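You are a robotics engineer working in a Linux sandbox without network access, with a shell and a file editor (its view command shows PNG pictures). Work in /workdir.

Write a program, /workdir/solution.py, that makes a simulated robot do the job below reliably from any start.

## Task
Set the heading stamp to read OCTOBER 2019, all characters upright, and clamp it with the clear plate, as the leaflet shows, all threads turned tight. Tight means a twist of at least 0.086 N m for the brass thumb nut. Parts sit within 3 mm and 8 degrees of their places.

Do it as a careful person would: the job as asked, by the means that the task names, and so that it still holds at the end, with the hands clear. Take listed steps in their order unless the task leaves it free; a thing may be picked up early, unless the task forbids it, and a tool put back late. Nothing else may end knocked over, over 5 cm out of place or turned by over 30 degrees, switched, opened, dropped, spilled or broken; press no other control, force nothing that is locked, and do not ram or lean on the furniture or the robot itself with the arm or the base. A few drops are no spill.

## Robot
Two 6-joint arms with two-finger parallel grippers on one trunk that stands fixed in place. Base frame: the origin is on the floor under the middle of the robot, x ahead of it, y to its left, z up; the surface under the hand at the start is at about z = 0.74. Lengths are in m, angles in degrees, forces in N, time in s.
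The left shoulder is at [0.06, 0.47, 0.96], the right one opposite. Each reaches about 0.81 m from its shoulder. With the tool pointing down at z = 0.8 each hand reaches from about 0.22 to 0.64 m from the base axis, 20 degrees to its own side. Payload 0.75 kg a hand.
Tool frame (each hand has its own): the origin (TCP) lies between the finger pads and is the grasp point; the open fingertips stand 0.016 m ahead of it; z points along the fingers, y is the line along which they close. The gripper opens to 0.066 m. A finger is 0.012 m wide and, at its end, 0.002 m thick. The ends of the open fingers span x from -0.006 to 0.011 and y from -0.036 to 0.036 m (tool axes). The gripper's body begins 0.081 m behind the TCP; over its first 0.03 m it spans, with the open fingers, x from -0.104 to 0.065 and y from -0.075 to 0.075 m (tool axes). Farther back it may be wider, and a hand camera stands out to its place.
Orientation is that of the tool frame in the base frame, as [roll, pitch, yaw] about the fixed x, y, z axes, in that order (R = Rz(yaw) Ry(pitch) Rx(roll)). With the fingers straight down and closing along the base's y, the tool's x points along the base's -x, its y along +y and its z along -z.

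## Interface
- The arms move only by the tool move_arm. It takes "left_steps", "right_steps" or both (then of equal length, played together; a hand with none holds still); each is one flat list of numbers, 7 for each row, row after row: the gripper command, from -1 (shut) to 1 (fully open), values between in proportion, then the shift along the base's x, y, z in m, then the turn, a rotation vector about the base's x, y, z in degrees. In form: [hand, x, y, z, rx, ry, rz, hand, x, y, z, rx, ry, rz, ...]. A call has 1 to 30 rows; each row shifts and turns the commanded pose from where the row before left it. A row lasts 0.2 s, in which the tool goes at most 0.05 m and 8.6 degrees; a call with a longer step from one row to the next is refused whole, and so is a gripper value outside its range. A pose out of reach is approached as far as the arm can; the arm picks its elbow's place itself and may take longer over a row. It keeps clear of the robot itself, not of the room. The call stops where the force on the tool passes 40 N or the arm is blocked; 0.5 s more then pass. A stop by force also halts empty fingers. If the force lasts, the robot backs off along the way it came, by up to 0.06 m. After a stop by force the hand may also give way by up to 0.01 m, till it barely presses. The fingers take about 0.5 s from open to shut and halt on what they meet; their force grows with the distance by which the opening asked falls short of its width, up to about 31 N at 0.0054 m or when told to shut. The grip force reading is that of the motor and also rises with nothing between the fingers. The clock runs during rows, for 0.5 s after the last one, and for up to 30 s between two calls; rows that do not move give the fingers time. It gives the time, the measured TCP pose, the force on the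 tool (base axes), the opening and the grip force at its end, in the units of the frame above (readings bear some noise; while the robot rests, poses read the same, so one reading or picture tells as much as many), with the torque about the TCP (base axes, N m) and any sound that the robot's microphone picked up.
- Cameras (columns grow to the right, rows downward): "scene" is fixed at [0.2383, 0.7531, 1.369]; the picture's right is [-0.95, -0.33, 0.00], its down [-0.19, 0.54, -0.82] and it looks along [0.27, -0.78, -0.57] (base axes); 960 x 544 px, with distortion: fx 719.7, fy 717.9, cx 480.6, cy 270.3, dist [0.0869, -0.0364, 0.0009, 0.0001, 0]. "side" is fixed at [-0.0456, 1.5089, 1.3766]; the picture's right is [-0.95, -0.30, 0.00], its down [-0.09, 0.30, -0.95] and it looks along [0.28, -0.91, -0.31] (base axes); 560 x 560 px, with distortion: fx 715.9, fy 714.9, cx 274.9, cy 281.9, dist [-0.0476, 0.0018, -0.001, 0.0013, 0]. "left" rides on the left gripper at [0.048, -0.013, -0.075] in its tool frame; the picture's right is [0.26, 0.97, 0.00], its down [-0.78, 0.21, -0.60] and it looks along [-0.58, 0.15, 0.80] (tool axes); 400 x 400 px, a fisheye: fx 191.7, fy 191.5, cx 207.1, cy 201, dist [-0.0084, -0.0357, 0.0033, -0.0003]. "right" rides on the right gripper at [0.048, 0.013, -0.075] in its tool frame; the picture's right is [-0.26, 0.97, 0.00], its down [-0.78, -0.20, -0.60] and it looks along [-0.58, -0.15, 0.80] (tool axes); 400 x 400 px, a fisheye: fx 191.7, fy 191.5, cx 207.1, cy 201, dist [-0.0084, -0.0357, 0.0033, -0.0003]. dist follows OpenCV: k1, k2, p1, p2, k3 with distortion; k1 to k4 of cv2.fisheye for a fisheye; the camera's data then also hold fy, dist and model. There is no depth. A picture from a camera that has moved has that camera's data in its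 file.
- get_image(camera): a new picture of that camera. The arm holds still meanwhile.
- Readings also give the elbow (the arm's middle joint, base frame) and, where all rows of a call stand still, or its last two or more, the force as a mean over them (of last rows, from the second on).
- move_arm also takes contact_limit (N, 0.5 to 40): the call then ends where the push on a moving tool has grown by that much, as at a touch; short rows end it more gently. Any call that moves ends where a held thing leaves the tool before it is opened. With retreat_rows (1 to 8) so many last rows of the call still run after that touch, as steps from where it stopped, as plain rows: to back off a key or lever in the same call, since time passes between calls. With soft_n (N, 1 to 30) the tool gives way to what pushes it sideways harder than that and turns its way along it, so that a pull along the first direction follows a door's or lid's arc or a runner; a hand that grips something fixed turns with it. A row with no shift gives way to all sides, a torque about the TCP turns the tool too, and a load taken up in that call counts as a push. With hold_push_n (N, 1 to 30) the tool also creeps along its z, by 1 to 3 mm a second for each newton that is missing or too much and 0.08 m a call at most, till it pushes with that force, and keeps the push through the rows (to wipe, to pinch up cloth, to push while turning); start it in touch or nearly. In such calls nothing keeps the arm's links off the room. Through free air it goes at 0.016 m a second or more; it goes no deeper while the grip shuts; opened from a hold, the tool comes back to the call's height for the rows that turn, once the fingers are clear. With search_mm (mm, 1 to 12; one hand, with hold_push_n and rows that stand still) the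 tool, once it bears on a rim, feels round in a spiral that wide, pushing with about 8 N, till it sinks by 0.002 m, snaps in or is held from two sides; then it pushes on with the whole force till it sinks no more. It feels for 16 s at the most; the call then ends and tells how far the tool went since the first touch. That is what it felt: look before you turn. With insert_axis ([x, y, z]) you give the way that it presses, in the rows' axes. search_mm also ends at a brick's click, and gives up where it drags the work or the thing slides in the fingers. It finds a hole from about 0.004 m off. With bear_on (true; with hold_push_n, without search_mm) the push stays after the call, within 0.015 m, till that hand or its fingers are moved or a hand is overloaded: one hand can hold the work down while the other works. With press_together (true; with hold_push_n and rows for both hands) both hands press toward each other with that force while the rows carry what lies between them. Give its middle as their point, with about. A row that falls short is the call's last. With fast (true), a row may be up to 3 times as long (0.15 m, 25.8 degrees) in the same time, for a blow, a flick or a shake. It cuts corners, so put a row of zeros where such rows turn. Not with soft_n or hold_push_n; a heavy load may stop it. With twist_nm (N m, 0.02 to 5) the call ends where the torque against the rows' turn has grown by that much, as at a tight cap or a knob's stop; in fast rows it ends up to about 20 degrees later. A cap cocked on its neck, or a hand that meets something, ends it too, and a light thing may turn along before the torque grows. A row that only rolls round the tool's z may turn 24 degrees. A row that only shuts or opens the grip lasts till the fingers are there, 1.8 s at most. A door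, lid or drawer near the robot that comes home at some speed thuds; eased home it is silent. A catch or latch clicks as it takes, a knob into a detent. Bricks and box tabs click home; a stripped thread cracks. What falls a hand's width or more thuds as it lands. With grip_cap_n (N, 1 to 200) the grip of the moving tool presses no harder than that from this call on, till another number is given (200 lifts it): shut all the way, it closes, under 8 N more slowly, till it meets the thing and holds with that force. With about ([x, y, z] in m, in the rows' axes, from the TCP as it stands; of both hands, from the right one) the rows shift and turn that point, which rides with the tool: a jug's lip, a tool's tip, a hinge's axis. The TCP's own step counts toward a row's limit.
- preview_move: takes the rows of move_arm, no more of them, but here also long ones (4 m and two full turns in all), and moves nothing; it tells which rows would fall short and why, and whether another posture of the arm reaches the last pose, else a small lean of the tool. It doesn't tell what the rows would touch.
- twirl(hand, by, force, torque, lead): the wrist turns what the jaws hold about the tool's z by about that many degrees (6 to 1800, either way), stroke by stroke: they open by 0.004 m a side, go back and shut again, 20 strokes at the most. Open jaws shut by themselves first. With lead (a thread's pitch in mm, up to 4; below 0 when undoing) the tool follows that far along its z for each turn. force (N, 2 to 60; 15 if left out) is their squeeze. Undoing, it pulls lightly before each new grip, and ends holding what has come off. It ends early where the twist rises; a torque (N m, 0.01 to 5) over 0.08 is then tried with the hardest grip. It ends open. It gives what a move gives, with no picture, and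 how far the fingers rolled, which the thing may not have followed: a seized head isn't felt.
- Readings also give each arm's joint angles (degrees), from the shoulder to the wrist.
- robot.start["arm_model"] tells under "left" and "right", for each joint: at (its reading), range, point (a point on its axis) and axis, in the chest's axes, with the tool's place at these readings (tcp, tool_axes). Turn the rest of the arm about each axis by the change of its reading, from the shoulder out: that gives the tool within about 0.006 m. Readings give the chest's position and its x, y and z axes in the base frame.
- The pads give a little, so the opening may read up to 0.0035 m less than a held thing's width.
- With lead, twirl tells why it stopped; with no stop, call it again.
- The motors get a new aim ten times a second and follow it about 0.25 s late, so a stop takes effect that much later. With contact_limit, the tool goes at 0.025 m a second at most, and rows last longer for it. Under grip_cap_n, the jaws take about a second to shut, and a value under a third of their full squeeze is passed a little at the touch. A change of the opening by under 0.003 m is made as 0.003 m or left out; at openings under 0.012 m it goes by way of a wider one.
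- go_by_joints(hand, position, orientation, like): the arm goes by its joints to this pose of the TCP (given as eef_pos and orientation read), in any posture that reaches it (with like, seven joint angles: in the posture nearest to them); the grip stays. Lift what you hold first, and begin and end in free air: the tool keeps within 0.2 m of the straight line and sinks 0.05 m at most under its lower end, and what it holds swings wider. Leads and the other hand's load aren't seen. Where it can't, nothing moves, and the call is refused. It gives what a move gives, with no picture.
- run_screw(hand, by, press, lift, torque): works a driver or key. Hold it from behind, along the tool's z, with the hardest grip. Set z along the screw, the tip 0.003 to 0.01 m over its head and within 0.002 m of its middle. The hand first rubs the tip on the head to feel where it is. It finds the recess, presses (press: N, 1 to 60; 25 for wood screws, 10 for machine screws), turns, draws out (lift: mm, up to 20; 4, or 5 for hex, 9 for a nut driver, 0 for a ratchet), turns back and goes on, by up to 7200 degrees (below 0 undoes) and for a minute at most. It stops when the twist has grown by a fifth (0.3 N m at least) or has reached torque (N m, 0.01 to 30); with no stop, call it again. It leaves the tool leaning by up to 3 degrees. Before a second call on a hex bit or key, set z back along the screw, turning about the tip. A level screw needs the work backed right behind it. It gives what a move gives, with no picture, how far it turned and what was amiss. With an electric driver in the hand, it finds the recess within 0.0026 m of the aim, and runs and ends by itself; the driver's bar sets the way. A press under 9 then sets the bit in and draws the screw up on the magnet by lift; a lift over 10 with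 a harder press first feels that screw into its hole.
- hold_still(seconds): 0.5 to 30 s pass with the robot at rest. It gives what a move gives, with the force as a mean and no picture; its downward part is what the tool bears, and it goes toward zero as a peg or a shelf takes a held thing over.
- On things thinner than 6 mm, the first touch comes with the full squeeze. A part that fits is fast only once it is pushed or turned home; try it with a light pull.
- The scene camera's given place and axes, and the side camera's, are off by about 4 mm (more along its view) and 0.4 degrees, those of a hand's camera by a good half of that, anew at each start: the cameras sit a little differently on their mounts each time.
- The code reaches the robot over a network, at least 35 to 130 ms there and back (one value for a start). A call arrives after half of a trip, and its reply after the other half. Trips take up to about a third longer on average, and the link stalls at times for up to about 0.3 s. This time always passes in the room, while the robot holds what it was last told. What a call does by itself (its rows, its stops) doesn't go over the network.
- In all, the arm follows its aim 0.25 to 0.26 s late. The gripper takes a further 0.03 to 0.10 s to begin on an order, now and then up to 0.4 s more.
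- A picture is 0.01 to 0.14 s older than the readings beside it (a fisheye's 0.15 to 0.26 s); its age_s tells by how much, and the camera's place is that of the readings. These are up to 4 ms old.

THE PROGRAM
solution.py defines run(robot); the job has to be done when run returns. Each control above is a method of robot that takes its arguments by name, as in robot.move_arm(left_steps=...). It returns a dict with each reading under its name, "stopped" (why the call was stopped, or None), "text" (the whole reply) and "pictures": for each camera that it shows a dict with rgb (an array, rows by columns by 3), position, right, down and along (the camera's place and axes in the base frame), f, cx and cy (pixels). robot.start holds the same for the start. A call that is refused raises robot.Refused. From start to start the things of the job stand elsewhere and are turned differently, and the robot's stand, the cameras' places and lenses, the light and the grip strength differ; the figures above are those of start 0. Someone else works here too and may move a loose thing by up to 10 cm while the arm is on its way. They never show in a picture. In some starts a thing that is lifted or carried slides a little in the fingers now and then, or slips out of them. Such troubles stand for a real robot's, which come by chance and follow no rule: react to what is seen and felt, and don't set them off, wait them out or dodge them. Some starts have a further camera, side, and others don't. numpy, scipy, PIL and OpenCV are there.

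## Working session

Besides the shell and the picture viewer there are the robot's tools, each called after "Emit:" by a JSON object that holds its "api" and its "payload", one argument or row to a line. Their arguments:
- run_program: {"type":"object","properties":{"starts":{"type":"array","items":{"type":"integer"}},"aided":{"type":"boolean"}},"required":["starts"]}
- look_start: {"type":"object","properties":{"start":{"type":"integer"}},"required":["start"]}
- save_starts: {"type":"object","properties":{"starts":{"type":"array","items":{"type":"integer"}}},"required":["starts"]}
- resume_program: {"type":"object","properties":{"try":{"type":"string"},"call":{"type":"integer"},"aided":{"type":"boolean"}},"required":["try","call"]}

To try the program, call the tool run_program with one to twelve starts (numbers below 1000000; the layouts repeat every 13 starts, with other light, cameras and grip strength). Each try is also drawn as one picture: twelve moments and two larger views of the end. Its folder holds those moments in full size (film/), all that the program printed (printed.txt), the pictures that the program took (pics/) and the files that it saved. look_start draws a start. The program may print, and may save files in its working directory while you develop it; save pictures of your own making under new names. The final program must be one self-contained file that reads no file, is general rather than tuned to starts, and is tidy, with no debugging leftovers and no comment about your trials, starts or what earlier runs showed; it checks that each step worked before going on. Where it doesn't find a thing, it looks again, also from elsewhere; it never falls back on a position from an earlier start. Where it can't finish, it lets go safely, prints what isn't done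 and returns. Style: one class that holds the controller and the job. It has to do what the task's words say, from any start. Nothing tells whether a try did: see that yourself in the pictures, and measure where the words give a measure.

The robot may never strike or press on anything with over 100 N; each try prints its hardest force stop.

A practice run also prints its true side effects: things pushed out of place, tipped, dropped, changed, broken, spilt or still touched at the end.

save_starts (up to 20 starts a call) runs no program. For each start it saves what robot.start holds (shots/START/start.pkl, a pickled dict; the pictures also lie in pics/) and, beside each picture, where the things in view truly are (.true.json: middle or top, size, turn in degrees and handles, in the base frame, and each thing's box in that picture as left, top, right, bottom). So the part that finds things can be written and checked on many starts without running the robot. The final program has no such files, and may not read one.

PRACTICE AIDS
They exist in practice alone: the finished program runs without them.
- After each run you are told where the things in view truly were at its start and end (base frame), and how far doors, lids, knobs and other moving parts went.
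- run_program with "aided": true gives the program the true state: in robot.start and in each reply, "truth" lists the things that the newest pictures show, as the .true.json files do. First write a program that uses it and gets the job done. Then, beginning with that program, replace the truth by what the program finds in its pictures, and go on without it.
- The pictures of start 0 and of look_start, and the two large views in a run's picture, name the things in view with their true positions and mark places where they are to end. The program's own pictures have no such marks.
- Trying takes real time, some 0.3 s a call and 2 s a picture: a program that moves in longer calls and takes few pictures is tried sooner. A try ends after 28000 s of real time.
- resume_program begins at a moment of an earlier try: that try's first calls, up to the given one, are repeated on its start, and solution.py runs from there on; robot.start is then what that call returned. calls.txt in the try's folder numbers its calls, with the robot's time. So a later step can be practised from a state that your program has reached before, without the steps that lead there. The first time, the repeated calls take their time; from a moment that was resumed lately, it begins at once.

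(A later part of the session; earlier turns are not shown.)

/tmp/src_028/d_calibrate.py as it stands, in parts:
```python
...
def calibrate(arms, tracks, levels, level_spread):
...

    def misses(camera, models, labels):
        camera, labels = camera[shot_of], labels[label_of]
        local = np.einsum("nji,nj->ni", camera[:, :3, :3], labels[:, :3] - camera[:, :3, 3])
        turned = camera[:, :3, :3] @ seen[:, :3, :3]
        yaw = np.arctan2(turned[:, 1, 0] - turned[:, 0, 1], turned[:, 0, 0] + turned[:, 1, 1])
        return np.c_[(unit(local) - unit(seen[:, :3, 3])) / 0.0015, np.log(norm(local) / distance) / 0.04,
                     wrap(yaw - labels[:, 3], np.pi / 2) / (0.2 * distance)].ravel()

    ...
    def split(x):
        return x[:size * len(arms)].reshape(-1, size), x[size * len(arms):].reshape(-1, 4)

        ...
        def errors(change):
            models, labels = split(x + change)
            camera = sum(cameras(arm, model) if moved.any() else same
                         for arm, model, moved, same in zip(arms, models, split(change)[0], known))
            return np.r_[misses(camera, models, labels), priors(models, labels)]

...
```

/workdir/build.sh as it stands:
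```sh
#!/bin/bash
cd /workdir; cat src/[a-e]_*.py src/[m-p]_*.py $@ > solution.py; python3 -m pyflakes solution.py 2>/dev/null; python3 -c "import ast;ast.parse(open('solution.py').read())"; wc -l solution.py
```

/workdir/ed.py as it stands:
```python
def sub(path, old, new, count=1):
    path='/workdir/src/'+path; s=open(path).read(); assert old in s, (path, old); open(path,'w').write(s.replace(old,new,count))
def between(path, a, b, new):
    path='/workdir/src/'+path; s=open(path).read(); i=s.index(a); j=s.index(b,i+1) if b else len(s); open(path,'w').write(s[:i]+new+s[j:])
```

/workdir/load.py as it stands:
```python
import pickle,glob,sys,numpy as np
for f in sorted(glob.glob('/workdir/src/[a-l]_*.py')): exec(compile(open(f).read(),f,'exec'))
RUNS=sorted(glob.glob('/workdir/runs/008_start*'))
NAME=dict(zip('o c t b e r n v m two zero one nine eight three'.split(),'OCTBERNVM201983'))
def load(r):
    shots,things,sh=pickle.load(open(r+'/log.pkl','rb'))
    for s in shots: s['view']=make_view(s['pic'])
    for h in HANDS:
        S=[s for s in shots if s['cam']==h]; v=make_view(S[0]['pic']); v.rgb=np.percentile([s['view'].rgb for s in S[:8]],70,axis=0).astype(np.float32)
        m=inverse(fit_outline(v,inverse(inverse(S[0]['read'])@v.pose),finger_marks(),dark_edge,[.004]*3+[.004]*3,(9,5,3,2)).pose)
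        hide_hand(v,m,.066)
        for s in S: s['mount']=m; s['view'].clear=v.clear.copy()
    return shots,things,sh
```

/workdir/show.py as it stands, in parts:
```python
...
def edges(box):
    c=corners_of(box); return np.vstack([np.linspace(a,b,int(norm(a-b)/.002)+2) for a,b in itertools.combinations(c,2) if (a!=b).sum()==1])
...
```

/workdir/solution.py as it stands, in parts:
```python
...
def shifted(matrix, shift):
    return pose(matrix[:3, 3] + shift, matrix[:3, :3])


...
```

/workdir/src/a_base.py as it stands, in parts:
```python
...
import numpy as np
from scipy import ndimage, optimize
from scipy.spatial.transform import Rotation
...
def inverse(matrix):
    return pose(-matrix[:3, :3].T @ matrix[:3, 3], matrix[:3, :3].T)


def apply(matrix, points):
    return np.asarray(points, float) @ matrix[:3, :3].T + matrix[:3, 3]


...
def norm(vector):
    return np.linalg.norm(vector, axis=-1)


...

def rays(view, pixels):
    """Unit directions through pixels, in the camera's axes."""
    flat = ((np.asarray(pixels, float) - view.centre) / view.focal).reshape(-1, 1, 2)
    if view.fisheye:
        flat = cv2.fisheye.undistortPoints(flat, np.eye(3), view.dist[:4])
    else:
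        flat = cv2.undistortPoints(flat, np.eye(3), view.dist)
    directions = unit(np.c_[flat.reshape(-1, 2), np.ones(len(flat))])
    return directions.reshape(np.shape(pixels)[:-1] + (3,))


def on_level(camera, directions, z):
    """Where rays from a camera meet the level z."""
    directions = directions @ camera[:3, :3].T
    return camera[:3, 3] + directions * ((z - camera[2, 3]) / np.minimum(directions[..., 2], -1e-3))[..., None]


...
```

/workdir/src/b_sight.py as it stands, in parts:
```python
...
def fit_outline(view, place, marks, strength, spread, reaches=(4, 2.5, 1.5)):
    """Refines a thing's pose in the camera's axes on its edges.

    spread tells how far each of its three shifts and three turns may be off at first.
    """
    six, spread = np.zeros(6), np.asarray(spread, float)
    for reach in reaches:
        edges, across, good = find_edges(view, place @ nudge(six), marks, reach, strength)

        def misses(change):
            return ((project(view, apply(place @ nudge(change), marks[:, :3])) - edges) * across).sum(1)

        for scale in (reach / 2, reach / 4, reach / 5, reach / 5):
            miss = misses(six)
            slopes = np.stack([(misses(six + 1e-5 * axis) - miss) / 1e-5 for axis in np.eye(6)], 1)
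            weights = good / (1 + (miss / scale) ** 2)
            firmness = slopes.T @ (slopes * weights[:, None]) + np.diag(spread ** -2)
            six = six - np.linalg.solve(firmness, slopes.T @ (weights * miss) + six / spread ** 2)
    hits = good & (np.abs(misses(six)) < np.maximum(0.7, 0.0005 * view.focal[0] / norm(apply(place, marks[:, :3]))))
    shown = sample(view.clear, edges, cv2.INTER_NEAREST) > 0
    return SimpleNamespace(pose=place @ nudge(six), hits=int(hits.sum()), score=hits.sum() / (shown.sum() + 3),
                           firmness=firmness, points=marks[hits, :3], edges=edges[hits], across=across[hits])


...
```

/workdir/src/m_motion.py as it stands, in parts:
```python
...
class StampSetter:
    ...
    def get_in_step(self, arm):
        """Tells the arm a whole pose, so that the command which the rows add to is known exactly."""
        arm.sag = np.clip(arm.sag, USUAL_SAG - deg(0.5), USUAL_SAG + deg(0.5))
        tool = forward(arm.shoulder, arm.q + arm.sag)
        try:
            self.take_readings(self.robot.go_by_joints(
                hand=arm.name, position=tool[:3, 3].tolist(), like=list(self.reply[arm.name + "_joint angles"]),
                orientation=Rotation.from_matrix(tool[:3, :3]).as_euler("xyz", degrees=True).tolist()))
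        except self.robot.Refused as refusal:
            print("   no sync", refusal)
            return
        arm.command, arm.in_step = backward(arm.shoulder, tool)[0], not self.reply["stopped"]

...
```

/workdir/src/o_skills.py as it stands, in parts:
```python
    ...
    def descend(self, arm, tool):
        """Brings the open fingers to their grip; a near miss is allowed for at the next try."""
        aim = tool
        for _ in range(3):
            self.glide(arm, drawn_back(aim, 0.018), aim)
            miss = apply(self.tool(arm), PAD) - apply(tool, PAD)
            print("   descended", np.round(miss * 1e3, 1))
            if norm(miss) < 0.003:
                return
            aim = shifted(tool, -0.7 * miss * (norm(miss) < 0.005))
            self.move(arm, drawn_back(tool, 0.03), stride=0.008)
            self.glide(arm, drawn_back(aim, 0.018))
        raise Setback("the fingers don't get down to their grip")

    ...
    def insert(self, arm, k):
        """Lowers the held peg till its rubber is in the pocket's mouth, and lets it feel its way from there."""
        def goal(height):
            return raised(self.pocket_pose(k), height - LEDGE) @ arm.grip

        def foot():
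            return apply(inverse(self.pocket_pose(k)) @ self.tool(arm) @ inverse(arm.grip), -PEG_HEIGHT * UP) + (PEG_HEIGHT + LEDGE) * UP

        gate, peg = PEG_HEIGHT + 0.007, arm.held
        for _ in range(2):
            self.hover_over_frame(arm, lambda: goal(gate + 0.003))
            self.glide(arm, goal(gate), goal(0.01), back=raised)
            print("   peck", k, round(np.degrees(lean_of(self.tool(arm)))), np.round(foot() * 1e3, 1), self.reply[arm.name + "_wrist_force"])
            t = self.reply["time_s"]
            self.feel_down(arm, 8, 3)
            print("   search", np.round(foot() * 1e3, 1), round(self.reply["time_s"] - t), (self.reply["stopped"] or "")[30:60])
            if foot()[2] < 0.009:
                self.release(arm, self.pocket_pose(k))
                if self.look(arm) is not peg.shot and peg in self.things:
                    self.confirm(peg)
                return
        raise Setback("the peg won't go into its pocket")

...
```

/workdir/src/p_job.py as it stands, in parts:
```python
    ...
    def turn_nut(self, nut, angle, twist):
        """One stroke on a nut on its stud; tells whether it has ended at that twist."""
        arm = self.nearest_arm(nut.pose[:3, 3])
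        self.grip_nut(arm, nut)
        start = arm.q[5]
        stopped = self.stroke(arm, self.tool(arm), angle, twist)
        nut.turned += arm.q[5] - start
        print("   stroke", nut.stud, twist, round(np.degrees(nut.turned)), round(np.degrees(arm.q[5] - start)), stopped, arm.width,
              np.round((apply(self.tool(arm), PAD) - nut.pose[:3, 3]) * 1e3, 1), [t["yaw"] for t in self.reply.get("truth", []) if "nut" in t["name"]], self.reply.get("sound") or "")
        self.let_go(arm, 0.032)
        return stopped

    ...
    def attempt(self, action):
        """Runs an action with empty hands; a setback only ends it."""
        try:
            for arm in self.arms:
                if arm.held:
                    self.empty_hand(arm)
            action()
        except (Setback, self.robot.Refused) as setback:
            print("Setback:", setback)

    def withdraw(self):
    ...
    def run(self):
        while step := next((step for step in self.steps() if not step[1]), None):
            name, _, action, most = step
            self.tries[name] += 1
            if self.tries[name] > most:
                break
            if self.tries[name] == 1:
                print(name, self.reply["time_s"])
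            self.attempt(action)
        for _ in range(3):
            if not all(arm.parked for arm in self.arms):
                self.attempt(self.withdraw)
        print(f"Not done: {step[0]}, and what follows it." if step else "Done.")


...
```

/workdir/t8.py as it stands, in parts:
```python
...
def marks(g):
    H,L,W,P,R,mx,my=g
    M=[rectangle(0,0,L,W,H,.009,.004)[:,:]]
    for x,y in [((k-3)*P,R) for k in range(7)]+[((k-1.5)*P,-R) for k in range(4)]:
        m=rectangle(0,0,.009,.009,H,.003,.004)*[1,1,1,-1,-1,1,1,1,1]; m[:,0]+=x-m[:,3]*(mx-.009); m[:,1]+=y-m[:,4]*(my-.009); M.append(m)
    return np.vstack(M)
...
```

```bash
cd /workdir; cat > t34.py <<'E'
import glob,re,numpy as np
seqs=[]
for f in sorted(glob.glob('runs/037_start*/log.txt')):
    cur=[]
    for l in open(f):
        m=re.match(r'\[(\d+)\]\s+descended \[(.*)\]',l)
        if m:
            v=np.array(m.group(2).split(),float)
            cur.append(v)
            if np.linalg.norm(v)<3 or len(cur)==3: seqs.append((f[5:16],m.group(1),cur));cur=[]
print(len(seqs),sum(len(s[2])>1 for s in seqs))
import collections
print(collections.Counter(s[0] for s in seqs if len(s[2])>1))
for f,c,s in seqs:
    if len(s)>1:
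        e=[s[0]]+[b+.7*a*(np.linalg.norm(a)<5) for a,b in zip(s,s[1:])]
        print(f,c,*[np.round(x,1) for x in e])
a=np.array([s[2][0] for s in seqs]);print(a.mean(0),a.std(0))
E
python3 t34.py; python3 show.py 037_start40 315,317,319,321,329,333 1 "(40,40,360,360)"
```

```text
344 28
Counter({'037_start47': 6, '037_start48': 5, '037_start42': 4, '037_start44': 4, '037_start46': 4, '037_start40': 2, '037_start43': 2, '037_start49': 1})
037_start40 271 [ 1.   3.  -1.6] [1.5 0.3 0.1]
037_start40 410 [-1.4 -3.1 -2.3] [-0.2  0.2  1.3] [ 0.8 -0.2 -0.3]
037_start42 104 [ 1.6 -0.9  2.4] [ 1.6 -0.   0.4]
037_start42 243 [-0.2 -0.7  3.3] [-0.4 -0.9  1.2]
037_start42 394 [-2.8 -3.1 -1.7] [-3.4 -0.8 -2.7]
037_start42 574 [0.2 1.9 3.6] [-0.8  2.3  2.8]
037_start43 142 [-2.   1.2 -2.9] [-0.4  0.8 -0.1]
037_start43 562 [1.4 0.8 3.5] [-0.4  0.5  0.6]
037_start44 193 [-3.7 -0.2 -2.1] [-1.8  0.1 -2. ]
037_start44 411 [2.5 1.4 4.9] [-1.   1.5  1.7]
037_start44 436 [-1.3 -1.5 -2.7] [0.1 0.1 0. ]
037_start44 585 [-0.4  1.5  3.2] [-0.7 -0.2  0. ]
037_start46 72 [ 2.3 -0.6  2. ] [-0.5  0.3 -0.8] [-0.5 -0.4 -0.5]
037_start46 373 [-1.9 -0.8 -3.1] [-1.2  0.1  1.2] [ 1.7 -0.5  2.1]
037_start46 432 [0.7 0.8 3.2] [0.6 0.3 0.8]
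037_start46 596 [0.8 2.  4.1] [1.3 1.  3.9]
037_start47 152 [1.2 2.1 2.7] [ 0.2 -0.1  2.2]
037_start47 184 [1.5 0.9 2.7] [-0.4  1.6  2.3]
037_start47 318 [-0.3  1.8  3.2] [2.1 0.6 1.5]
037_start47 353 [-2.7 -0.8 -1.5] [-0.4 -1.   0.2]
037_start47 485 [-2.8 -0.3 -3.3] [-1.6 -1.7 -3.7]
037_start47 521 [2.6 1.3 4. ] [-0.9 -0.3  0.1] [0.3 0.4 1.7]
037_start48 136 [0.4 1.3 4.5] [-0.8 -0.7 -0.1] [1.9 2.7 2.4]
037_start48 145 [-0.3  2.9  3.4] [-1.1  2.2  0.8]
037_start48 550 [-0.3  1.8  3.5] [ 2.2 -0.2  0.7] [-0.7 -1.7  0.7]
037_start48 581 [1.  1.9 3.1] [0.4 1.4 0.8]
037_start48 661 [ 0.7 -0.3  3.6] [ 0.9  0.6 -1.3] [1.  2.4 3.2]
037_start49 222 [ 0.4 -2.5  2.3] [ 1.1 -1.4  1.1]
[-0.09186047  0.21656977  0.30523256] [0.90604753 0.8998313  1.34290836]
```

View /workdir/view/a.png

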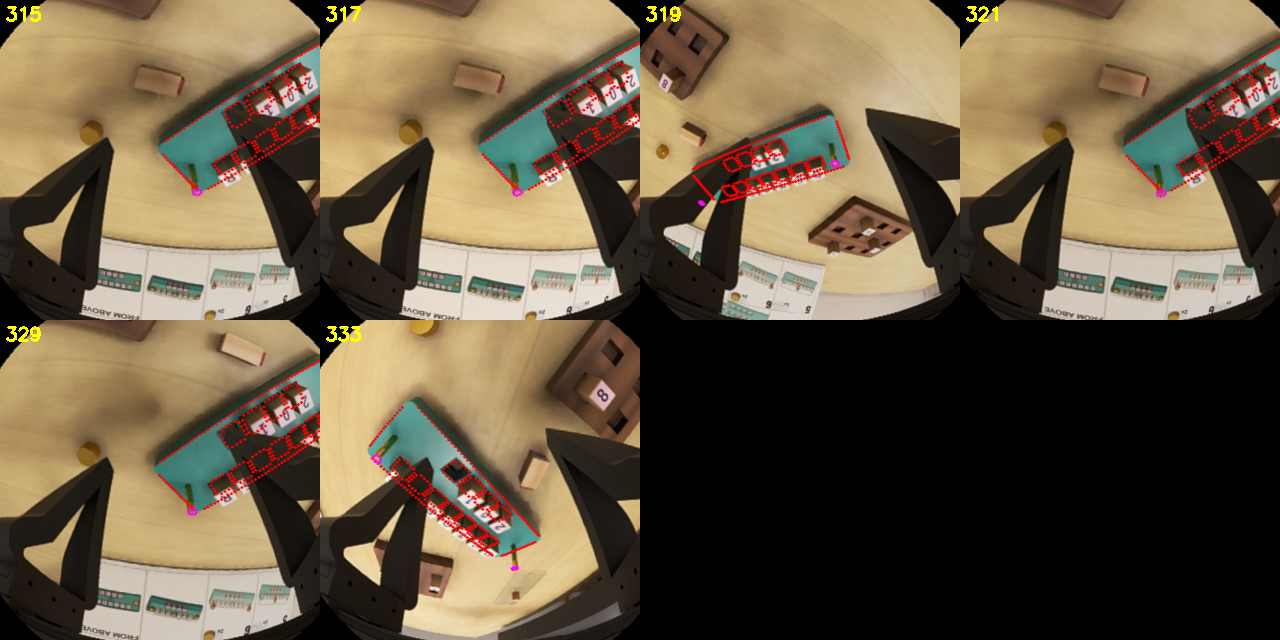

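```bash
cd /workdir; cat show.py; sed -n 305,330p runs/037_start40/calls.txt | cut -c1-150; python3 - <<'E'
import pickle,numpy as np
L=pickle.load(open('runs/037_start40/log.pkl','rb'))
for s in L:
    if 300<s['call']<362:
        tr=[t for t in s['truth'] or [] if 'nine' in t['name']]
        mine=[(np.round((p@[0,0,-.0165,1])[:3],4),round(np.degrees(np.arctan2(p[1,2],p[0,2])))) for k,g,p,b in s['things'] if k=='peg' and p[2,2]<.5]
        print(s['call'],s['hand'],[{k:v for k,v in t.items() if k in('middle','yaw','center','pos')} for t in tr],mine)
E
```

```text
import sys,builtins,pickle
exec(open('load.py').read()); builtins.Thing=Thing
from plot import sheet
def draw(im,view,pts,col,z,off):
    for p in project(view,pts): cv2.circle(im,tuple(np.int32(((p+.5)*z-.5-off)*4)),3,col,-1,cv2.LINE_AA,2)
def edges(box):
    c=corners_of(box); return np.vstack([np.linspace(a,b,int(norm(a-b)/.002)+2) for a,b in itertools.combinations(c,2) if (a!=b).sum()==1])
def crop(e,z=3,win=(110,50,310,250),over=True):
    v=e['view']; im=cv2.resize(v.rgb,None,fx=z,fy=z,interpolation=cv2.INTER_CUBIC)[win[1]*z:win[3]*z,win[0]*z:win[2]*z].copy(); off=np.array(win[:2])*z
    if over and e['mount'] is not None:
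        cam=e['tool']@e['mount']
        for kind,g,P,boxes in e['things']:
            if kind=='frame':
                draw(im,v,apply(inverse(cam)@P,np.vstack([FRAME_RIM]+MOUTHS)[:,:3]),(255,0,0),z,off)
                draw(im,v,apply(inverse(cam)@P,[(x+.003*np.cos(a),.003*np.sin(a),STUD_HEIGHT) for x in(-STUD_X,STUD_X) for a in np.arange(8)*np.pi/4]),(255,0,255),z,off)
        if e['held']:
            for b in BODIES[e['held']]: draw(im,v,apply(inverse(e['mount'])@inverse(e['grip']),edges(np.array(b))),(0,0,255),z,off)
    cv2.putText(im,str(e['call']),(5,20),0,.6,(255,255,0),2); return im
if __name__=='__main__':
    L=pickle.load(open('runs/%s/log.pkl'%sys.argv[1],'rb')); calls=[int(c) for c in sys.argv[2].split(',')]
    z=int(sys.argv[3]) if len(sys.argv)>3 else 2; win=eval(sys.argv[4]) if len(sys.argv)>4 else (110,70,310,270); over=len(sys.argv)<6
    sheet([crop(e,z,win,over) for c in calls for e in L if e['call']==c],max(1,1300//(z*(win[2]-win[0]))),'a')
305 765.5 s move_arm
306 765.6 s get_image
307 769.2 s move_arm
308 770.2 s move_arm
309 774.3 s move_arm
310 776.5 s move_arm
311 779.3 s move_arm
312 780.2 s move_arm
313 782.4 s move_arm
314 785.8 s move_arm
315 785.8 s get_image
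316 788.5 s move_arm
317 788.5 s get_image
318 792.5 s move_arm
319 792.6 s get_image
320 795.8 s move_arm
321 795.9 s get_image
322 802.1 s move_arm
323 804.6 s move_arm
324 807.6 s move_arm
325 808.6 s move_arm
326 809.5 s move_arm
327 811.7 s move_arm
328 817.9 s move_arm
329 818.0 s get_image
330 823.4 s move_arm
301 right [{'yaw': 19.0}] [(array([ 0.2978, -0.3442,  0.748 ]), -160)]
306 right [{'yaw': 19.0}] [(array([ 0.2978, -0.3442,  0.748 ]), -160)]
315 right [{'yaw': 90.0}] [(array([ 0.4819, -0.2191,  0.748 ]), -90)]
317 right [{'yaw': 90.0}] [(array([ 0.482 , -0.2191,  0.748 ]), -90)]
319 right [{'yaw': 90.0}] [(array([ 0.4817, -0.2193,  0.748 ]), -90)]
321 right [{'yaw': 90.0}] [(array([ 0.4817, -0.2193,  0.748 ]), -90)]
329 right [{'yaw': 91.0}] [(array([ 0.482 , -0.2192,  0.748 ]), -90)]
331 right [{'yaw': 91.0}] [(array([ 0.482 , -0.2192,  0.748 ]), -90), (array([ 0.4224, -0.1714,  0.748 ]), -88)]
333 right [{'yaw': 91.0}] [(array([ 0.482 , -0.2192,  0.748 ]), -90), (array([ 0.4226, -0.1715,  0.748 ]), -88)]
335 right [{'yaw': 91.0}] [(array([ 0.4226, -0.1715,  0.748 ]), -88)]
337 right [{'yaw': 91.0}] [(array([ 0.4225, -0.1711,  0.748 ]), -88)]
340 right [{'yaw': 91.0}] [(array([ 0.4225, -0.1711,  0.748 ]), -88)]
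349 right [{'yaw': 89.0}] [(array([ 0.4808, -0.219 ,  0.748 ]), -90)]
351 right [{'yaw': 89.0}] [(array([ 0.4808, -0.2191,  0.748 ]), -90)]
353 right [{'yaw': 89.0}] [(array([ 0.4811, -0.2189,  0.748 ]), -90)]
355 right [{'yaw': 89.0}] [(array([ 0.4811, -0.2189,  0.748 ]), -90)]
```

```bash
cd /workdir; grep -l "left the tool" runs/*/log.txt runs/*/printed.txt 2>/dev/null; grep -h "Setback" runs/03[3-7]*/log.txt | sed 's/^\[[0-9]*\] //' | cut -c1-90 | sort | uniq -c | sort -rn; ls -d runs/* | wc -l; grep -c "" runs/03[357]*/log.txt | wc -l; grep -h "search" runs/03[357]*/log.txt | grep -v plate | awk '{print}' | python3 -c "
import sys,re,numpy as np
a=np.array([[float(x) for x in re.search(r'search \[(.*?)\]',l).group(1).split()] for l in sys.stdin if 'search [' in l]);print(len(a));print(np.percentile(a[:,2],[0,1,5,50,95,99,100]));print(a[a[:,2]>3.5])"
```

```text
runs/023_start0/log.txt
runs/025_start0/log.txt
runs/028_start3/log.txt
runs/028_start5/log.txt
runs/028_start7/log.txt
runs/029_start3/log.txt
runs/030_start3/log.txt
runs/035_start46/log.txt
runs/037_start46/log.txt
runs/013_start3/printed.txt
     44 Setback: the fingers don't get down to their grip
     13 Setback: no way is free for the hand
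     11 Setback: there is no room to draw the frame nearer
      3 Setback: things have moved around the peg
      3 Setback: the peg isn't where it was
      2 Setback: the plate isn't where it was
      2 Setback: the nut isn't where it was
      2 Setback: the frame has moved out of reach
      1 Setback: things have moved around the nut
      1 Setback: the fingers have missed the peg
83
18
190
[-1.2   -0.822  0.4    1.75   3.7    7.513 15.1  ]
[[-1.2 -1.   3.7]
 [-0.2  0.5  4.6]
 [ 0.8  0.3  6.2]
 [ 5.8 -0.4 15.1]
 [-1.5  1.6 14.9]
 [-2.2 -0.1  6.6]
 [ 0.6  1.1  5.5]
 [ 1.1  0.5  4.3]
 [-0.8 -0.2  5.2]
 [-0.4  0.6  3.7]
 [ 1.6 -0.5  4.8]]
```

```bash
cd /workdir; for f in $(grep -l "left the tool" runs/*/log.txt); do echo == $f; grep -B2 -A1 "left the tool" $f | cut -c1-170 | head -8; done; grep -h "slid " runs/03[357]*/log.txt | cut -c1-150
```

```text
== runs/023_start0/log.txt
[413] back (array([ 6.9, -5. , -7.7]), array([-2.7,  1.8]), [-9.4, -11.5, 1.6], [0.2, -0.21, -0.02], 0.0284, np.float64(-130.9), np.float64(-130.0), 917.0, None, None)
[414] [([0.317, -0.185, 0.765], -116.0, 0), ([0.318, -0.184, 0.788], -116.0, 0), ([0.354, -0.108, 0.792], 39.0, 0)]
[416] turned (array([ 5.9,  9.8, -9.6]), array([-1.8,  1.1]), [-2.8, -3.6, -0.8], [0.24, -0.13, -0.05], 0.0, np.float64(-73.8), np.float64(-73.8), 919.6, 'stopped in row 
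[418] back (array([ 8. , 10.4, -8. ]), array([-2.3,  1.1]), [-8.3, -8.5, 1.5], [0.13, -0.16, 0.07], 0.0281, np.float64(-129.8), np.float64(-130.0), 921.8, None, None)
== runs/025_start0/log.txt
[420] back (array([  6.5,  -9.2, -10.2]), array([-1.9,  1.6]), [-7.2, -6.8, -1.4], -0.06, 0.0343, array([-130.8, -130. ]), 927.7, None)
[421] [([0.317, -0.184, 0.765], -115.0), ([0.352, -0.107, 0.791], -76.0)]
[423] turned (array([ 4. , -5. , -6.3]), array([-2. ,  0.4]), [-2.1, -2.8, -0.7], -0.07, 0.0, array([129.4, 129.4]), 932.5, 'stopped in row 14 (right hand): the held thin
[425] back (array([ 0.1, -2.5, -2.9]), array([-2.9, -0.9]), [3.8, 3.9, 0.0], 0.02, 0.034, array([-128.5, -130. ]), 937.0, None)
== runs/028_start3/log.txt
[524]    stroke 2051 0.018 -0.03 0.8 None None
[527]    stray [0.  1.1 1.9]
[529]    stroke 2281 0.0 0.04 0.0 stopped in row 20 (right hand): the held thing left the tool; the commanded pose is now the measured one None
[530]    stray [-179.1   36.6    1.5]
--
[546]    sits nut [ 0.7 -0. ] 0.65 0.99 [[0.46, -0.59, -0.12], [0.43, -0.93, -0.52]]
[547]    descended [-0.4 -0.9  1.9]
[550]    stroke 2373 0.0 0.02 0.0 stopped in row 4 (right hand): the held thing left the tool; the commanded pose is now the measured one None
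== runs/028_start5/log.txt
[376]    stroke 1398 0.0175 0.01 0.3 None None
[379]    stray [-0.7  1.2  1.9]
[381]    stroke 1461 0.0 -0.07 0.0 stopped in row 6 (right hand): the held thing left the tool; the commanded pose is now the measured one None
[388]    descended [-1.7 -0.5  0.2]
== runs/028_start7/log.txt
[71]    slid [-0.036 -0.035 -0.007] [-2.1, -1.7, 0.8] 0.0
[71]    frame [32.2 -6.9] 17.57
[73] SETBACK the right arm has stopped: stopped in row 13 (right hand): the held thing left the tool; the commanded pose is now the measured one
[73] SETBACK there is no room to draw the frame nearer
--
[445]    stroke 1118 0.0175 0.01 0.5 None None
[448]    stray [0.4 2.  0.6]
[450]    stroke 1296 0.0 -0.03 0.0 stopped in row 16 (right hand): the held thing left the tool; the commanded pose is now the measured one None
== runs/029_start3/log.txt
[626]    frame [-0.4 -0.9] 0.0
[627]    descended [ 1.3 -1.2  2.2]
[629]    stroke 2404 0 0.0 -0.03 [5.1, 4.7, 0.9] [11.7 -9.2 -1.7]  the held thing left the tool; None
[636]    sits nut [ 0.7 -0.4] 0.67 1.0
[636]    frame [ 0.7 -0.4] 0.0
[637]    descended [ 0.7  0.9 -0.8]
[639]    stroke 2491 0 0.0 -0.03 [5.9, 5.9, 0.5] [ 8.8 -9.4 -7.6] : the held thing left the tool None
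[646]    sits nut [ 0.2 -7.2] 0.73 1.0
== runs/030_start3/log.txt
[557] 26 236.0 0.45 [-0.07, -0.05, 0.11] [-4.4, -0.8, 3.0] 0.0151 [-11.9   1.7  -7.6] [(-82.0, 0.788), (140.0, 0.788)] None
[558] 27 239.9 0.5 [0.09, -0.13, 0.11] [-4.1, -1.2, 2.4] 0.0142 [-12.8   2.7  -7.4] [(-82.0, 0.788), (140.0, 0.788)] None
[559] 28 243.6 0.0 [0.15, -0.19, 0.11] [-2.3, -1.6, -0.9] 0.0 [-16.8   5.5  -6.8] [(-82.0, 0.788), (141.0, 0.788)] stopped in row 1 (right hand): the held thing left the 
== runs/035_start46/log.txt
[90]    descended [1.4 1.1 2. ]
[91]    slide right 0 [-0.042 -0.043  0.   ] 15 0.0052 0.63
[92]    slid [-0.045 -0.044 -0.004] [3.0, 3.7, 0.6] 0.0 stopped in row 17 (right hand): the held thing left the tool; the commanded pose is now the measured one
[92]    frame [38.3 -7.9] 22.63
== runs/037_start46/log.txt
[72]    descended [ 1.  -0.9  1. ]
[73]    slide right 0 [-0.034 -0.034  0.   ] 15 0.0052 0.63
[74]    text move_arm ['stopped in row 14 (right hand): the held thing left the tool; the commanded pose is now the measured one']
[74]    slid [-0.038 -0.037 -0.006] [2.9, 4.0, -0.6] 0.0 stopped in row 14 (right hand): the held thing left the tool; the commanded pose is now the measured one
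[74]    frame [32.2 -7. ] 17.6
[69]    slid [-0.012  0.006 -0.002] [19.8, -17.6, -4.3] 0.0052 None
[68]    slid [-0.023 -0.022 -0.   ] [10.5, 11.7, -9.3] 0.0052 None
[68]    slid [-0.023 -0.024 -0.001] [13.2, 11.7, -8.8] 0.0052 None
[92]    slid [-0.045 -0.044 -0.004] [3.0, 3.7, 0.6] 0.0 stopped in row 17 (right hand): the held thing left the tool; the commanded pose is now the me
[104]    slid [-0.017 -0.007 -0.001] [15.5, 19.3, -4.1] 0.0052 None
[68]    slid [-0.022 -0.062 -0.007] [21.5, 11.3, -9.0] 0.0053 None
[78]    slid [ 0.013  0.051 -0.001] [-11.3, -17.1, 3.6] 0.0053 None
[88]    slid [-0.025 -0.018 -0.002] [25.0, 7.3, -5.4] 0.0053 None
[70]    slid [-0.024 -0.023 -0.   ] [12.3, 12.2, -9.5] 0.0052 None
[70]    slid [-0.031 -0.019 -0.002] [15.4, 19.4, -7.2] 0.005 None
[74]    slid [-0.038 -0.037 -0.006] [2.9, 4.0, -0.6] 0.0 stopped in row 14 (right hand): the held thing left the tool; the commanded pose is now the m
[98]    slid [-0.029 -0.012 -0.002] [16.1, 19.1, -4.4] 0.0052 None
[72]    slid [-0.014 -0.011 -0.001] [13.8, 12.2, -8.4] 0.0053 None
[86]    slid [-0.077 -0.008 -0.   ] [14.4, -7.5, -1.9] 0.0053 None
[354]    slid [-0.013 -0.009  0.   ] [17.4, 16.8, -4.3] 0.0053 None
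```

```bash
cd /workdir; cat > t35.py <<'E'
import sys,builtins,pickle,glob
exec(open('load.py').read()); builtins.Thing=Thing
first=True
for f in sorted(glob.glob('runs/03[357]_*/log.pkl')):
    out=[]
    for s in pickle.load(open(f,'rb')):
        if s['held'] and s['truth']:
            if first: print(s['truth'][0]);first=False
            P=s['tool']@inverse(s['grip']); mid=apply(P,[0,0,{'peg':-.0165,'nut':-.007,'plate':-.013}[s['held']]])
            key=[k for k in ('middle','centre','center','position') if k in s['truth'][0]][0]
            c=[t for t in s['truth'] if s['held'] in t['name'] and key in t]
            if not c: continue
            t=min(c,key=lambda t:norm(np.array(t[key])-mid)); out.append((s['call'],s['held'],np.array(t[key])-mid))
    if out:
        d=np.array([o[2] for o in out])*1e3;m=np.median(d,0)
        print(f[5:16],len(out),np.round(m,1),np.round(d.std(0),1),[(o[0],o[1],np.round(x-m).tolist()) for o,x in zip(out,d) if abs((x-m)[2])>2.5 or norm((x-m)[:2])>5])
E
python3 t35.py | cut -c1-420
```

```text
{'name': 'stamp frame', 'centre': [0.324, -0.175, 0.765], 'size': [0.196, 0.066, 0.05], 'yaw': -116.0, 'tilt': 0, 'foot_top_z': [0.74, 0.79]}
033_start0/ 14 [ 2.2 -0.1  0.3] [0.5 0.3 0.5] []
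033_start2/ 14 [-2.4 -3.4  0.1] [0.8 1.  1.3] [(210, 'peg', [-1.0, 1.0, -3.0])]
033_start4/ 4 [-2.9 -2.7 -1.1] [0.3 0.1 2.1] [(94, 'peg', [-0.0, 0.0, -5.0])]
033_start6/ 14 [-1.1 -5.  -0.3] [0.8 0.8 1. ] []
035_start43 8 [-3.  -2.1 -0.9] [0.4 0.4 1.7] [(279, 'peg', [-0.0, -1.0, 5.0])]
035_start46 14 [2.9 1.1 0.1] [0.4 0.3 0.3] []
035_start47 16 [ 7.1  2.4 -0.3] [0.8 0.7 0.6] []
035_start49 16 [-2.2 -3.8 -0.1] [1.1 1.4 0.5] []
035_start50 14 [ 1.7  1.9 -0.2] [0.6 0.5 1.3] [(248, 'peg', [-0.0, 0.0, -3.0])]
035_start51 17 [ 0.3  1.8 -0.1] [0.4 0.5 0.8] []
037_start40 14 [-3.9  0.4 -0. ] [0.7 0.5 1.2] []
037_start42 14 [-1.7 -3.4 -0.6] [0.8 0.6 1.4] [(308, 'peg', [-1.0, 0.0, 3.0]), (323, 'peg', [-1.0, -0.0, 4.0]), (340, 'peg', [-0.0, -0.0, 3.0])]
037_start43 14 [-3.1 -2.8 -0.5] [0.5 0.8 1.1] []
037_start44 14 [-5.7  2.6 -0.2] [0.3 0.5 0.4] []
037_start46 15 [2.9 1.5 0.1] [0.4 0.5 0.3] []
037_start47 14 [ 6.7  3.1 -0.2] [0.8 0.9 0.6] []
037_start48 14 [ 2.3 -0.1  0.2] [0.9 0.4 0.7] []
037_start49 14 [-1.  -3.7 -0.2] [0.6 0.7 0.4] []
```

```bash
cd /workdir; python3 - <<'E'
from ed import *
import re
sub('o_skills.py','''        """Brings the open fingers to their grip; a near miss is allowed for at the next try."""''','''        """Brings the open fingers to their grip; a part of a near miss is allowed for at the next try."""''')
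sub('o_skills.py','''            if norm(miss) < 0.003:
                return
            aim = shifted(tool, -0.7 * miss * (norm(miss) < 0.005))
''','''            if norm(miss * [1, 1, 0.8 if miss[2] > 0 else 1]) < 0.003:
                return
            aim = shifted(aim, -0.3 * miss * (norm(miss) < 0.006))
''')
sub('m_motion.py','''        except self.robot.Refused as refusal:
            print("   no sync", refusal)
            return
''','''        except self.robot.Refused:
            print("   no sync")
            return
''')
sub('p_job.py',''', stopped, arm.width,
              np.round''',''', stopped, arm.width, np.round''')
sub('p_job.py','''            if self.tries[name] == 1:
                print(name, self.reply["time_s"])
''','''            if self.tries[name] == 1: print(name, self.reply["time_s"])  #DBG
''')
sub('o_skills.py','''            t = self.reply["time_s"]
''','')
sub('o_skills.py',''', round(self.reply["time_s"] - t)''','')
sub('p_job.py','''        except (Setback, self.robot.Refused) as setback:
            print("Setback:", setback)
''','''        except (Setback, self.robot.Refused, ValueError, cv2.error) as setback:
            if isinstance(setback, (ValueError, cv2.error)): print(traceback.format_exc())  #DBG
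            print("Setback:", setback)
''')
import glob
for f in glob.glob('src/[m-p]_*.py'):
    s=open(f).read()
    s=re.sub(r'(?m)^(\s+print\("   .*\))$',r'\1  #DBG',s)
    open(f,'w').write(s)
E
cat build.sh; cat > final.sh <<'E'
#!/bin/bash
cd /workdir; cat src/[a-e]_*.py src/[m-p]_*.py | grep -v '#DBG' > solution.py; python3 -m py_compile solution.py && wc -l solution.py
E
chmod +x final.sh; ./final.sh; grep -n "print(" solution.py; awk 'length>130' solution.py | wc -l; python3 - <<'E'
import ast,collections
src=open('/workdir/solution.py').read();t=ast.parse(src)
loads=collections.Counter(n.id for n in ast.walk(t) if isinstance(n,ast.Name) and isinstance(n.ctx,ast.Load))
attrs=collections.Counter(n.attr for n in ast.walk(t) if isinstance(n,ast.Attribute) and isinstance(n.ctx,ast.Load))
for n in ast.walk(t):
    if isinstance(n,ast.FunctionDef):
        if not loads[n.name] and not attrs[n.name]: print('unused def',n.name)
        l={x.id for x in ast.walk(n) if isinstance(x,ast.Name) and isinstance(x.ctx,ast.Load)}
        s={x.id for x in ast.walk(n) if isinstance(x,ast.Name) and isinstance(x.ctx,ast.Store)}|{a.arg for a in n.args.args}
        if s-l-{'_','self'}: print(n.name,s-l-{'_','self'})
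    if isinstance(n,(ast.Import,ast.ImportFrom)):
        for a in n.names:
            if not loads[a.asname or a.name]: print('unused import',a.name)
for n in t.body:
    if isinstance(n,ast.Assign):
        for x in ast.walk(n):
            if isinstance(x,ast.Name) and isinstance(x.ctx,ast.Store) and not loads[x.id]: print('unused',x.id)
print({n.attr for n in ast.walk(t) if isinstance(n,ast.Attribute) and isinstance(n.ctx,ast.Store) and not attrs[n.attr]})
print({k.arg for n in ast.walk(t) if isinstance(n,ast.Call) and getattr(n.func,'id','')=='SimpleNamespace' for k in n.keywords if k.arg and not attrs[k.arg]})
E
```

```text
#!/bin/bash
cd /workdir; cat src/[a-e]_*.py src/[m-p]_*.py $@ > solution.py; python3 -m pyflakes solution.py 2>/dev/null; python3 -c "import ast;ast.parse(open('solution.py').read())"; wc -l solution.py
1934 solution.py
1913:            print("Setback:", setback)
1930:        print(f"Not done: {step[0]}, and what follows it." if step else "Done.")
13
unused import optimize
unused def rays
teal_edge {'outside'}
misses {'models'}
unused def __init__
unused _
set()
{'points', 'edges', 'across'}
```

```bash
cd /workdir; grep -n "rays(\|optimize" src/[a-p]_*.py load.py | head; python3 - <<'E'
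from ed import *
sub('a_base.py','from scipy import ndimage, optimize','from scipy import ndimage')
between('a_base.py','def rays(view, pixels):','def on_level(','')
sub('b_sight.py','''                           firmness=firmness, points=marks[hits, :3], edges=edges[hits], across=across[hits])''','''                           firmness=firmness)''')
sub('d_calibrate.py','def misses(camera, models, labels):','def misses(camera, labels):')
sub('d_calibrate.py','misses(camera, models, labels), priors','misses(camera, labels), priors')
E
cat ed.py; sed -n 150,175p src/a_base.py; ./final.sh; awk 'length>125 {print FILENAME": "FNR": "$0}' src/[a-e]_*.py src/[m-p]_*.py | grep -v DBG | grep -v dev_
```

```text
src/a_base.py:10:from scipy import ndimage, optimize
src/a_base.py:163:def rays(view, pixels):

def sub(path, old, new, count=1):
    path='/workdir/src/'+path; s=open(path).read(); assert old in s, (path, old); open(path,'w').write(s.replace(old,new,count))
def between(path, a, b, new):
    path='/workdir/src/'+path; s=open(path).read(); i=s.index(a); j=s.index(b,i+1) if b else len(s); open(path,'w').write(s[:i]+new+s[j:])
        angle = np.minimum(np.arctan2(radius, z), 1.5)
        a2 = angle * angle
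        scale = angle * (1 + a2 * (k[0] + a2 * (k[1] + a2 * (k[2] + a2 * k[3])))) / radius
        x, y = x * scale, y * scale
    else:
        x, y = x / np.maximum(z, 1e-3), y / np.maximum(z, 1e-3)
        r2 = np.minimum(x * x + y * y, 1.6)
        scale = 1 + r2 * (k[0] + r2 * (k[1] + r2 * k[4]))
        x, y = (x * scale + 2 * k[2] * x * y + k[3] * (r2 + 2 * x * x),
                y * scale + 2 * k[3] * x * y + k[2] * (r2 + 2 * y * y))
    return np.stack([x, y], -1) * view.focal + view.centre


def on_level(camera, directions, z):
    """Where rays from a camera meet the level z."""
    directions = directions @ camera[:3, :3].T
    return camera[:3, 3] + directions * ((z - camera[2, 3]) / np.minimum(directions[..., 2], -1e-3))[..., None]


def sample(image, pixels, mode=cv2.INTER_LINEAR):
    """Image values at a list or a grid of pixels."""
    grid = np.asarray(pixels, np.float32)
    if grid.ndim == 2:
        return cv2.remap(image, grid[None], None, mode)[0]
    return cv2.remap(image, grid, None, mode)

1923 solution.py
src/c_find.py: 104:         _, best, _, (column, row) = cv2.minMaxLoc(cv2.filter2D(np.float32(shares), -1, inside / inside.sum(), borderType=cv2.BORDER_CONSTANT))
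src/c_find.py: 218:         sums = np.array([[cv2.matchTemplate(channel, layer, cv2.TM_CCORR) for channel in cv2.split(detail)] for layer in layers])
src/c_find.py: 229:                 gain=gain, score=gain / (np.sum(window[near] ** 2) + 1e-6), colours=colours[:, :, row, column] / [1.5, 1, 0.6],
src/c_find.py: 247:     return match_shape(view, camera, "peg", [lying(apply(fit.pose, [0, 0, -0.015]), heading) for heading in headings], 0.002, 0.0005)
src/c_find.py: 297:         knob, peg = fit_round(view, camera, "plate", upright("plate", points[cell], 0)), fit_lying(view, camera, points[cell])
src/e_hand.py: 52:         grips += [(0.2, table @ grip_at((TABLE + 0.0095) * UP, heading, lean)) for heading in headings[::2] for lean in leans]
src/m_motion.py: 200:         Joints at rest break loose in jumps, so all of them take a run-up. A glide to the gate alone makes the next one exact.
src/n_world.py: 214:         agreeing = [[(pocket, seen) for pocket, seen, _ in pairs if norm(about(2, yaw) @ (pocket - start) - (seen - at)) < 0.005]
src/o_skills.py: 33:         ways = [(min(self.strain(arm, goal @ grip) for goal in goals), arm, grip) for arm in self.arms for grip in final_grips(kind)]
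src/o_skills.py: 87:             thing.kind in ("plate", "nut") or thing.kind == "peg" and (thing.glyph or "?") in WORDS + "?" and not self.is_set(thing))]
src/o_skills.py: 110:         turn = wrap(yaw_of(thing.pose @ inverse(planned)), np.pi if thing.kind == "plate" else 2 * np.pi) * (thing.kind != "nut")
src/o_skills.py: 187:                 plan = self.stopover(part, np.r_[0.3, points[0, 1], TABLE], lambda place: norm(place[:3, 3] - points).min() > 0.19)
src/o_skills.py: 248:             return apply(inverse(self.pocket_pose(k)) @ self.tool(arm) @ inverse(arm.grip), -PEG_HEIGHT * UP) + (PEG_HEIGHT + LEDGE) * UP
src/o_skills.py: 270:         read = [peg for peg in loose if peg.glyph == glyph or peg.glyph and (not peg.votes or say(peg) > 0.3 and peg.distance > 0.16)]
src/p_job.py: 68:         return max(min(norm((self.stud(k, frame)[:3, 3] - arm.shoulder - arm.model[6:9])[:2]) for arm in self.arms) for k in studs)
src/p_job.py: 71:         """The frame's poses as stud k is drawn toward the heading till these studs are within a reach; None if it meets something."""
src/p_job.py: 92:         aims = [(k, (0, 1), EASY_REACH - 0.012, 0) for k in (0, 1)] + [(far, [far], self.stretch(self.frame.pose) - 0.045, 1)]
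src/p_job.py: 98:             struck, hand = [part for part, gap in zip(parts, gaps) if min(gap) < min(0.012, gap[0] - 0.001)], hand_points(width + 0.012)
src/p_job.py: 100:                 tools = [grip_at(end, bearing(start - arm.shoulder), lean) for end in (start, apply(poses[-1] @ inverse(poses[0]), start))]
src/p_job.py: 147:             self.follow(arm, [self.joints_for(arm, tool @ pose(PAD, about(2, turn)) @ pose(-PAD)) for turn in turns], twist_nm=twist)
src/p_job.py: 241:             yield name, self.frame_in_reach() or self.tries[name] > 6 or any(map(self.is_set, self.things)), self.slide_frame, 7
src/p_job.py: 250:             yield f"running nut {k + 1} down", nut.seated or nut.turned > RUN_DOWN - deg(20), partial(self.run_down, nut, RUN_DOWN), 18
```

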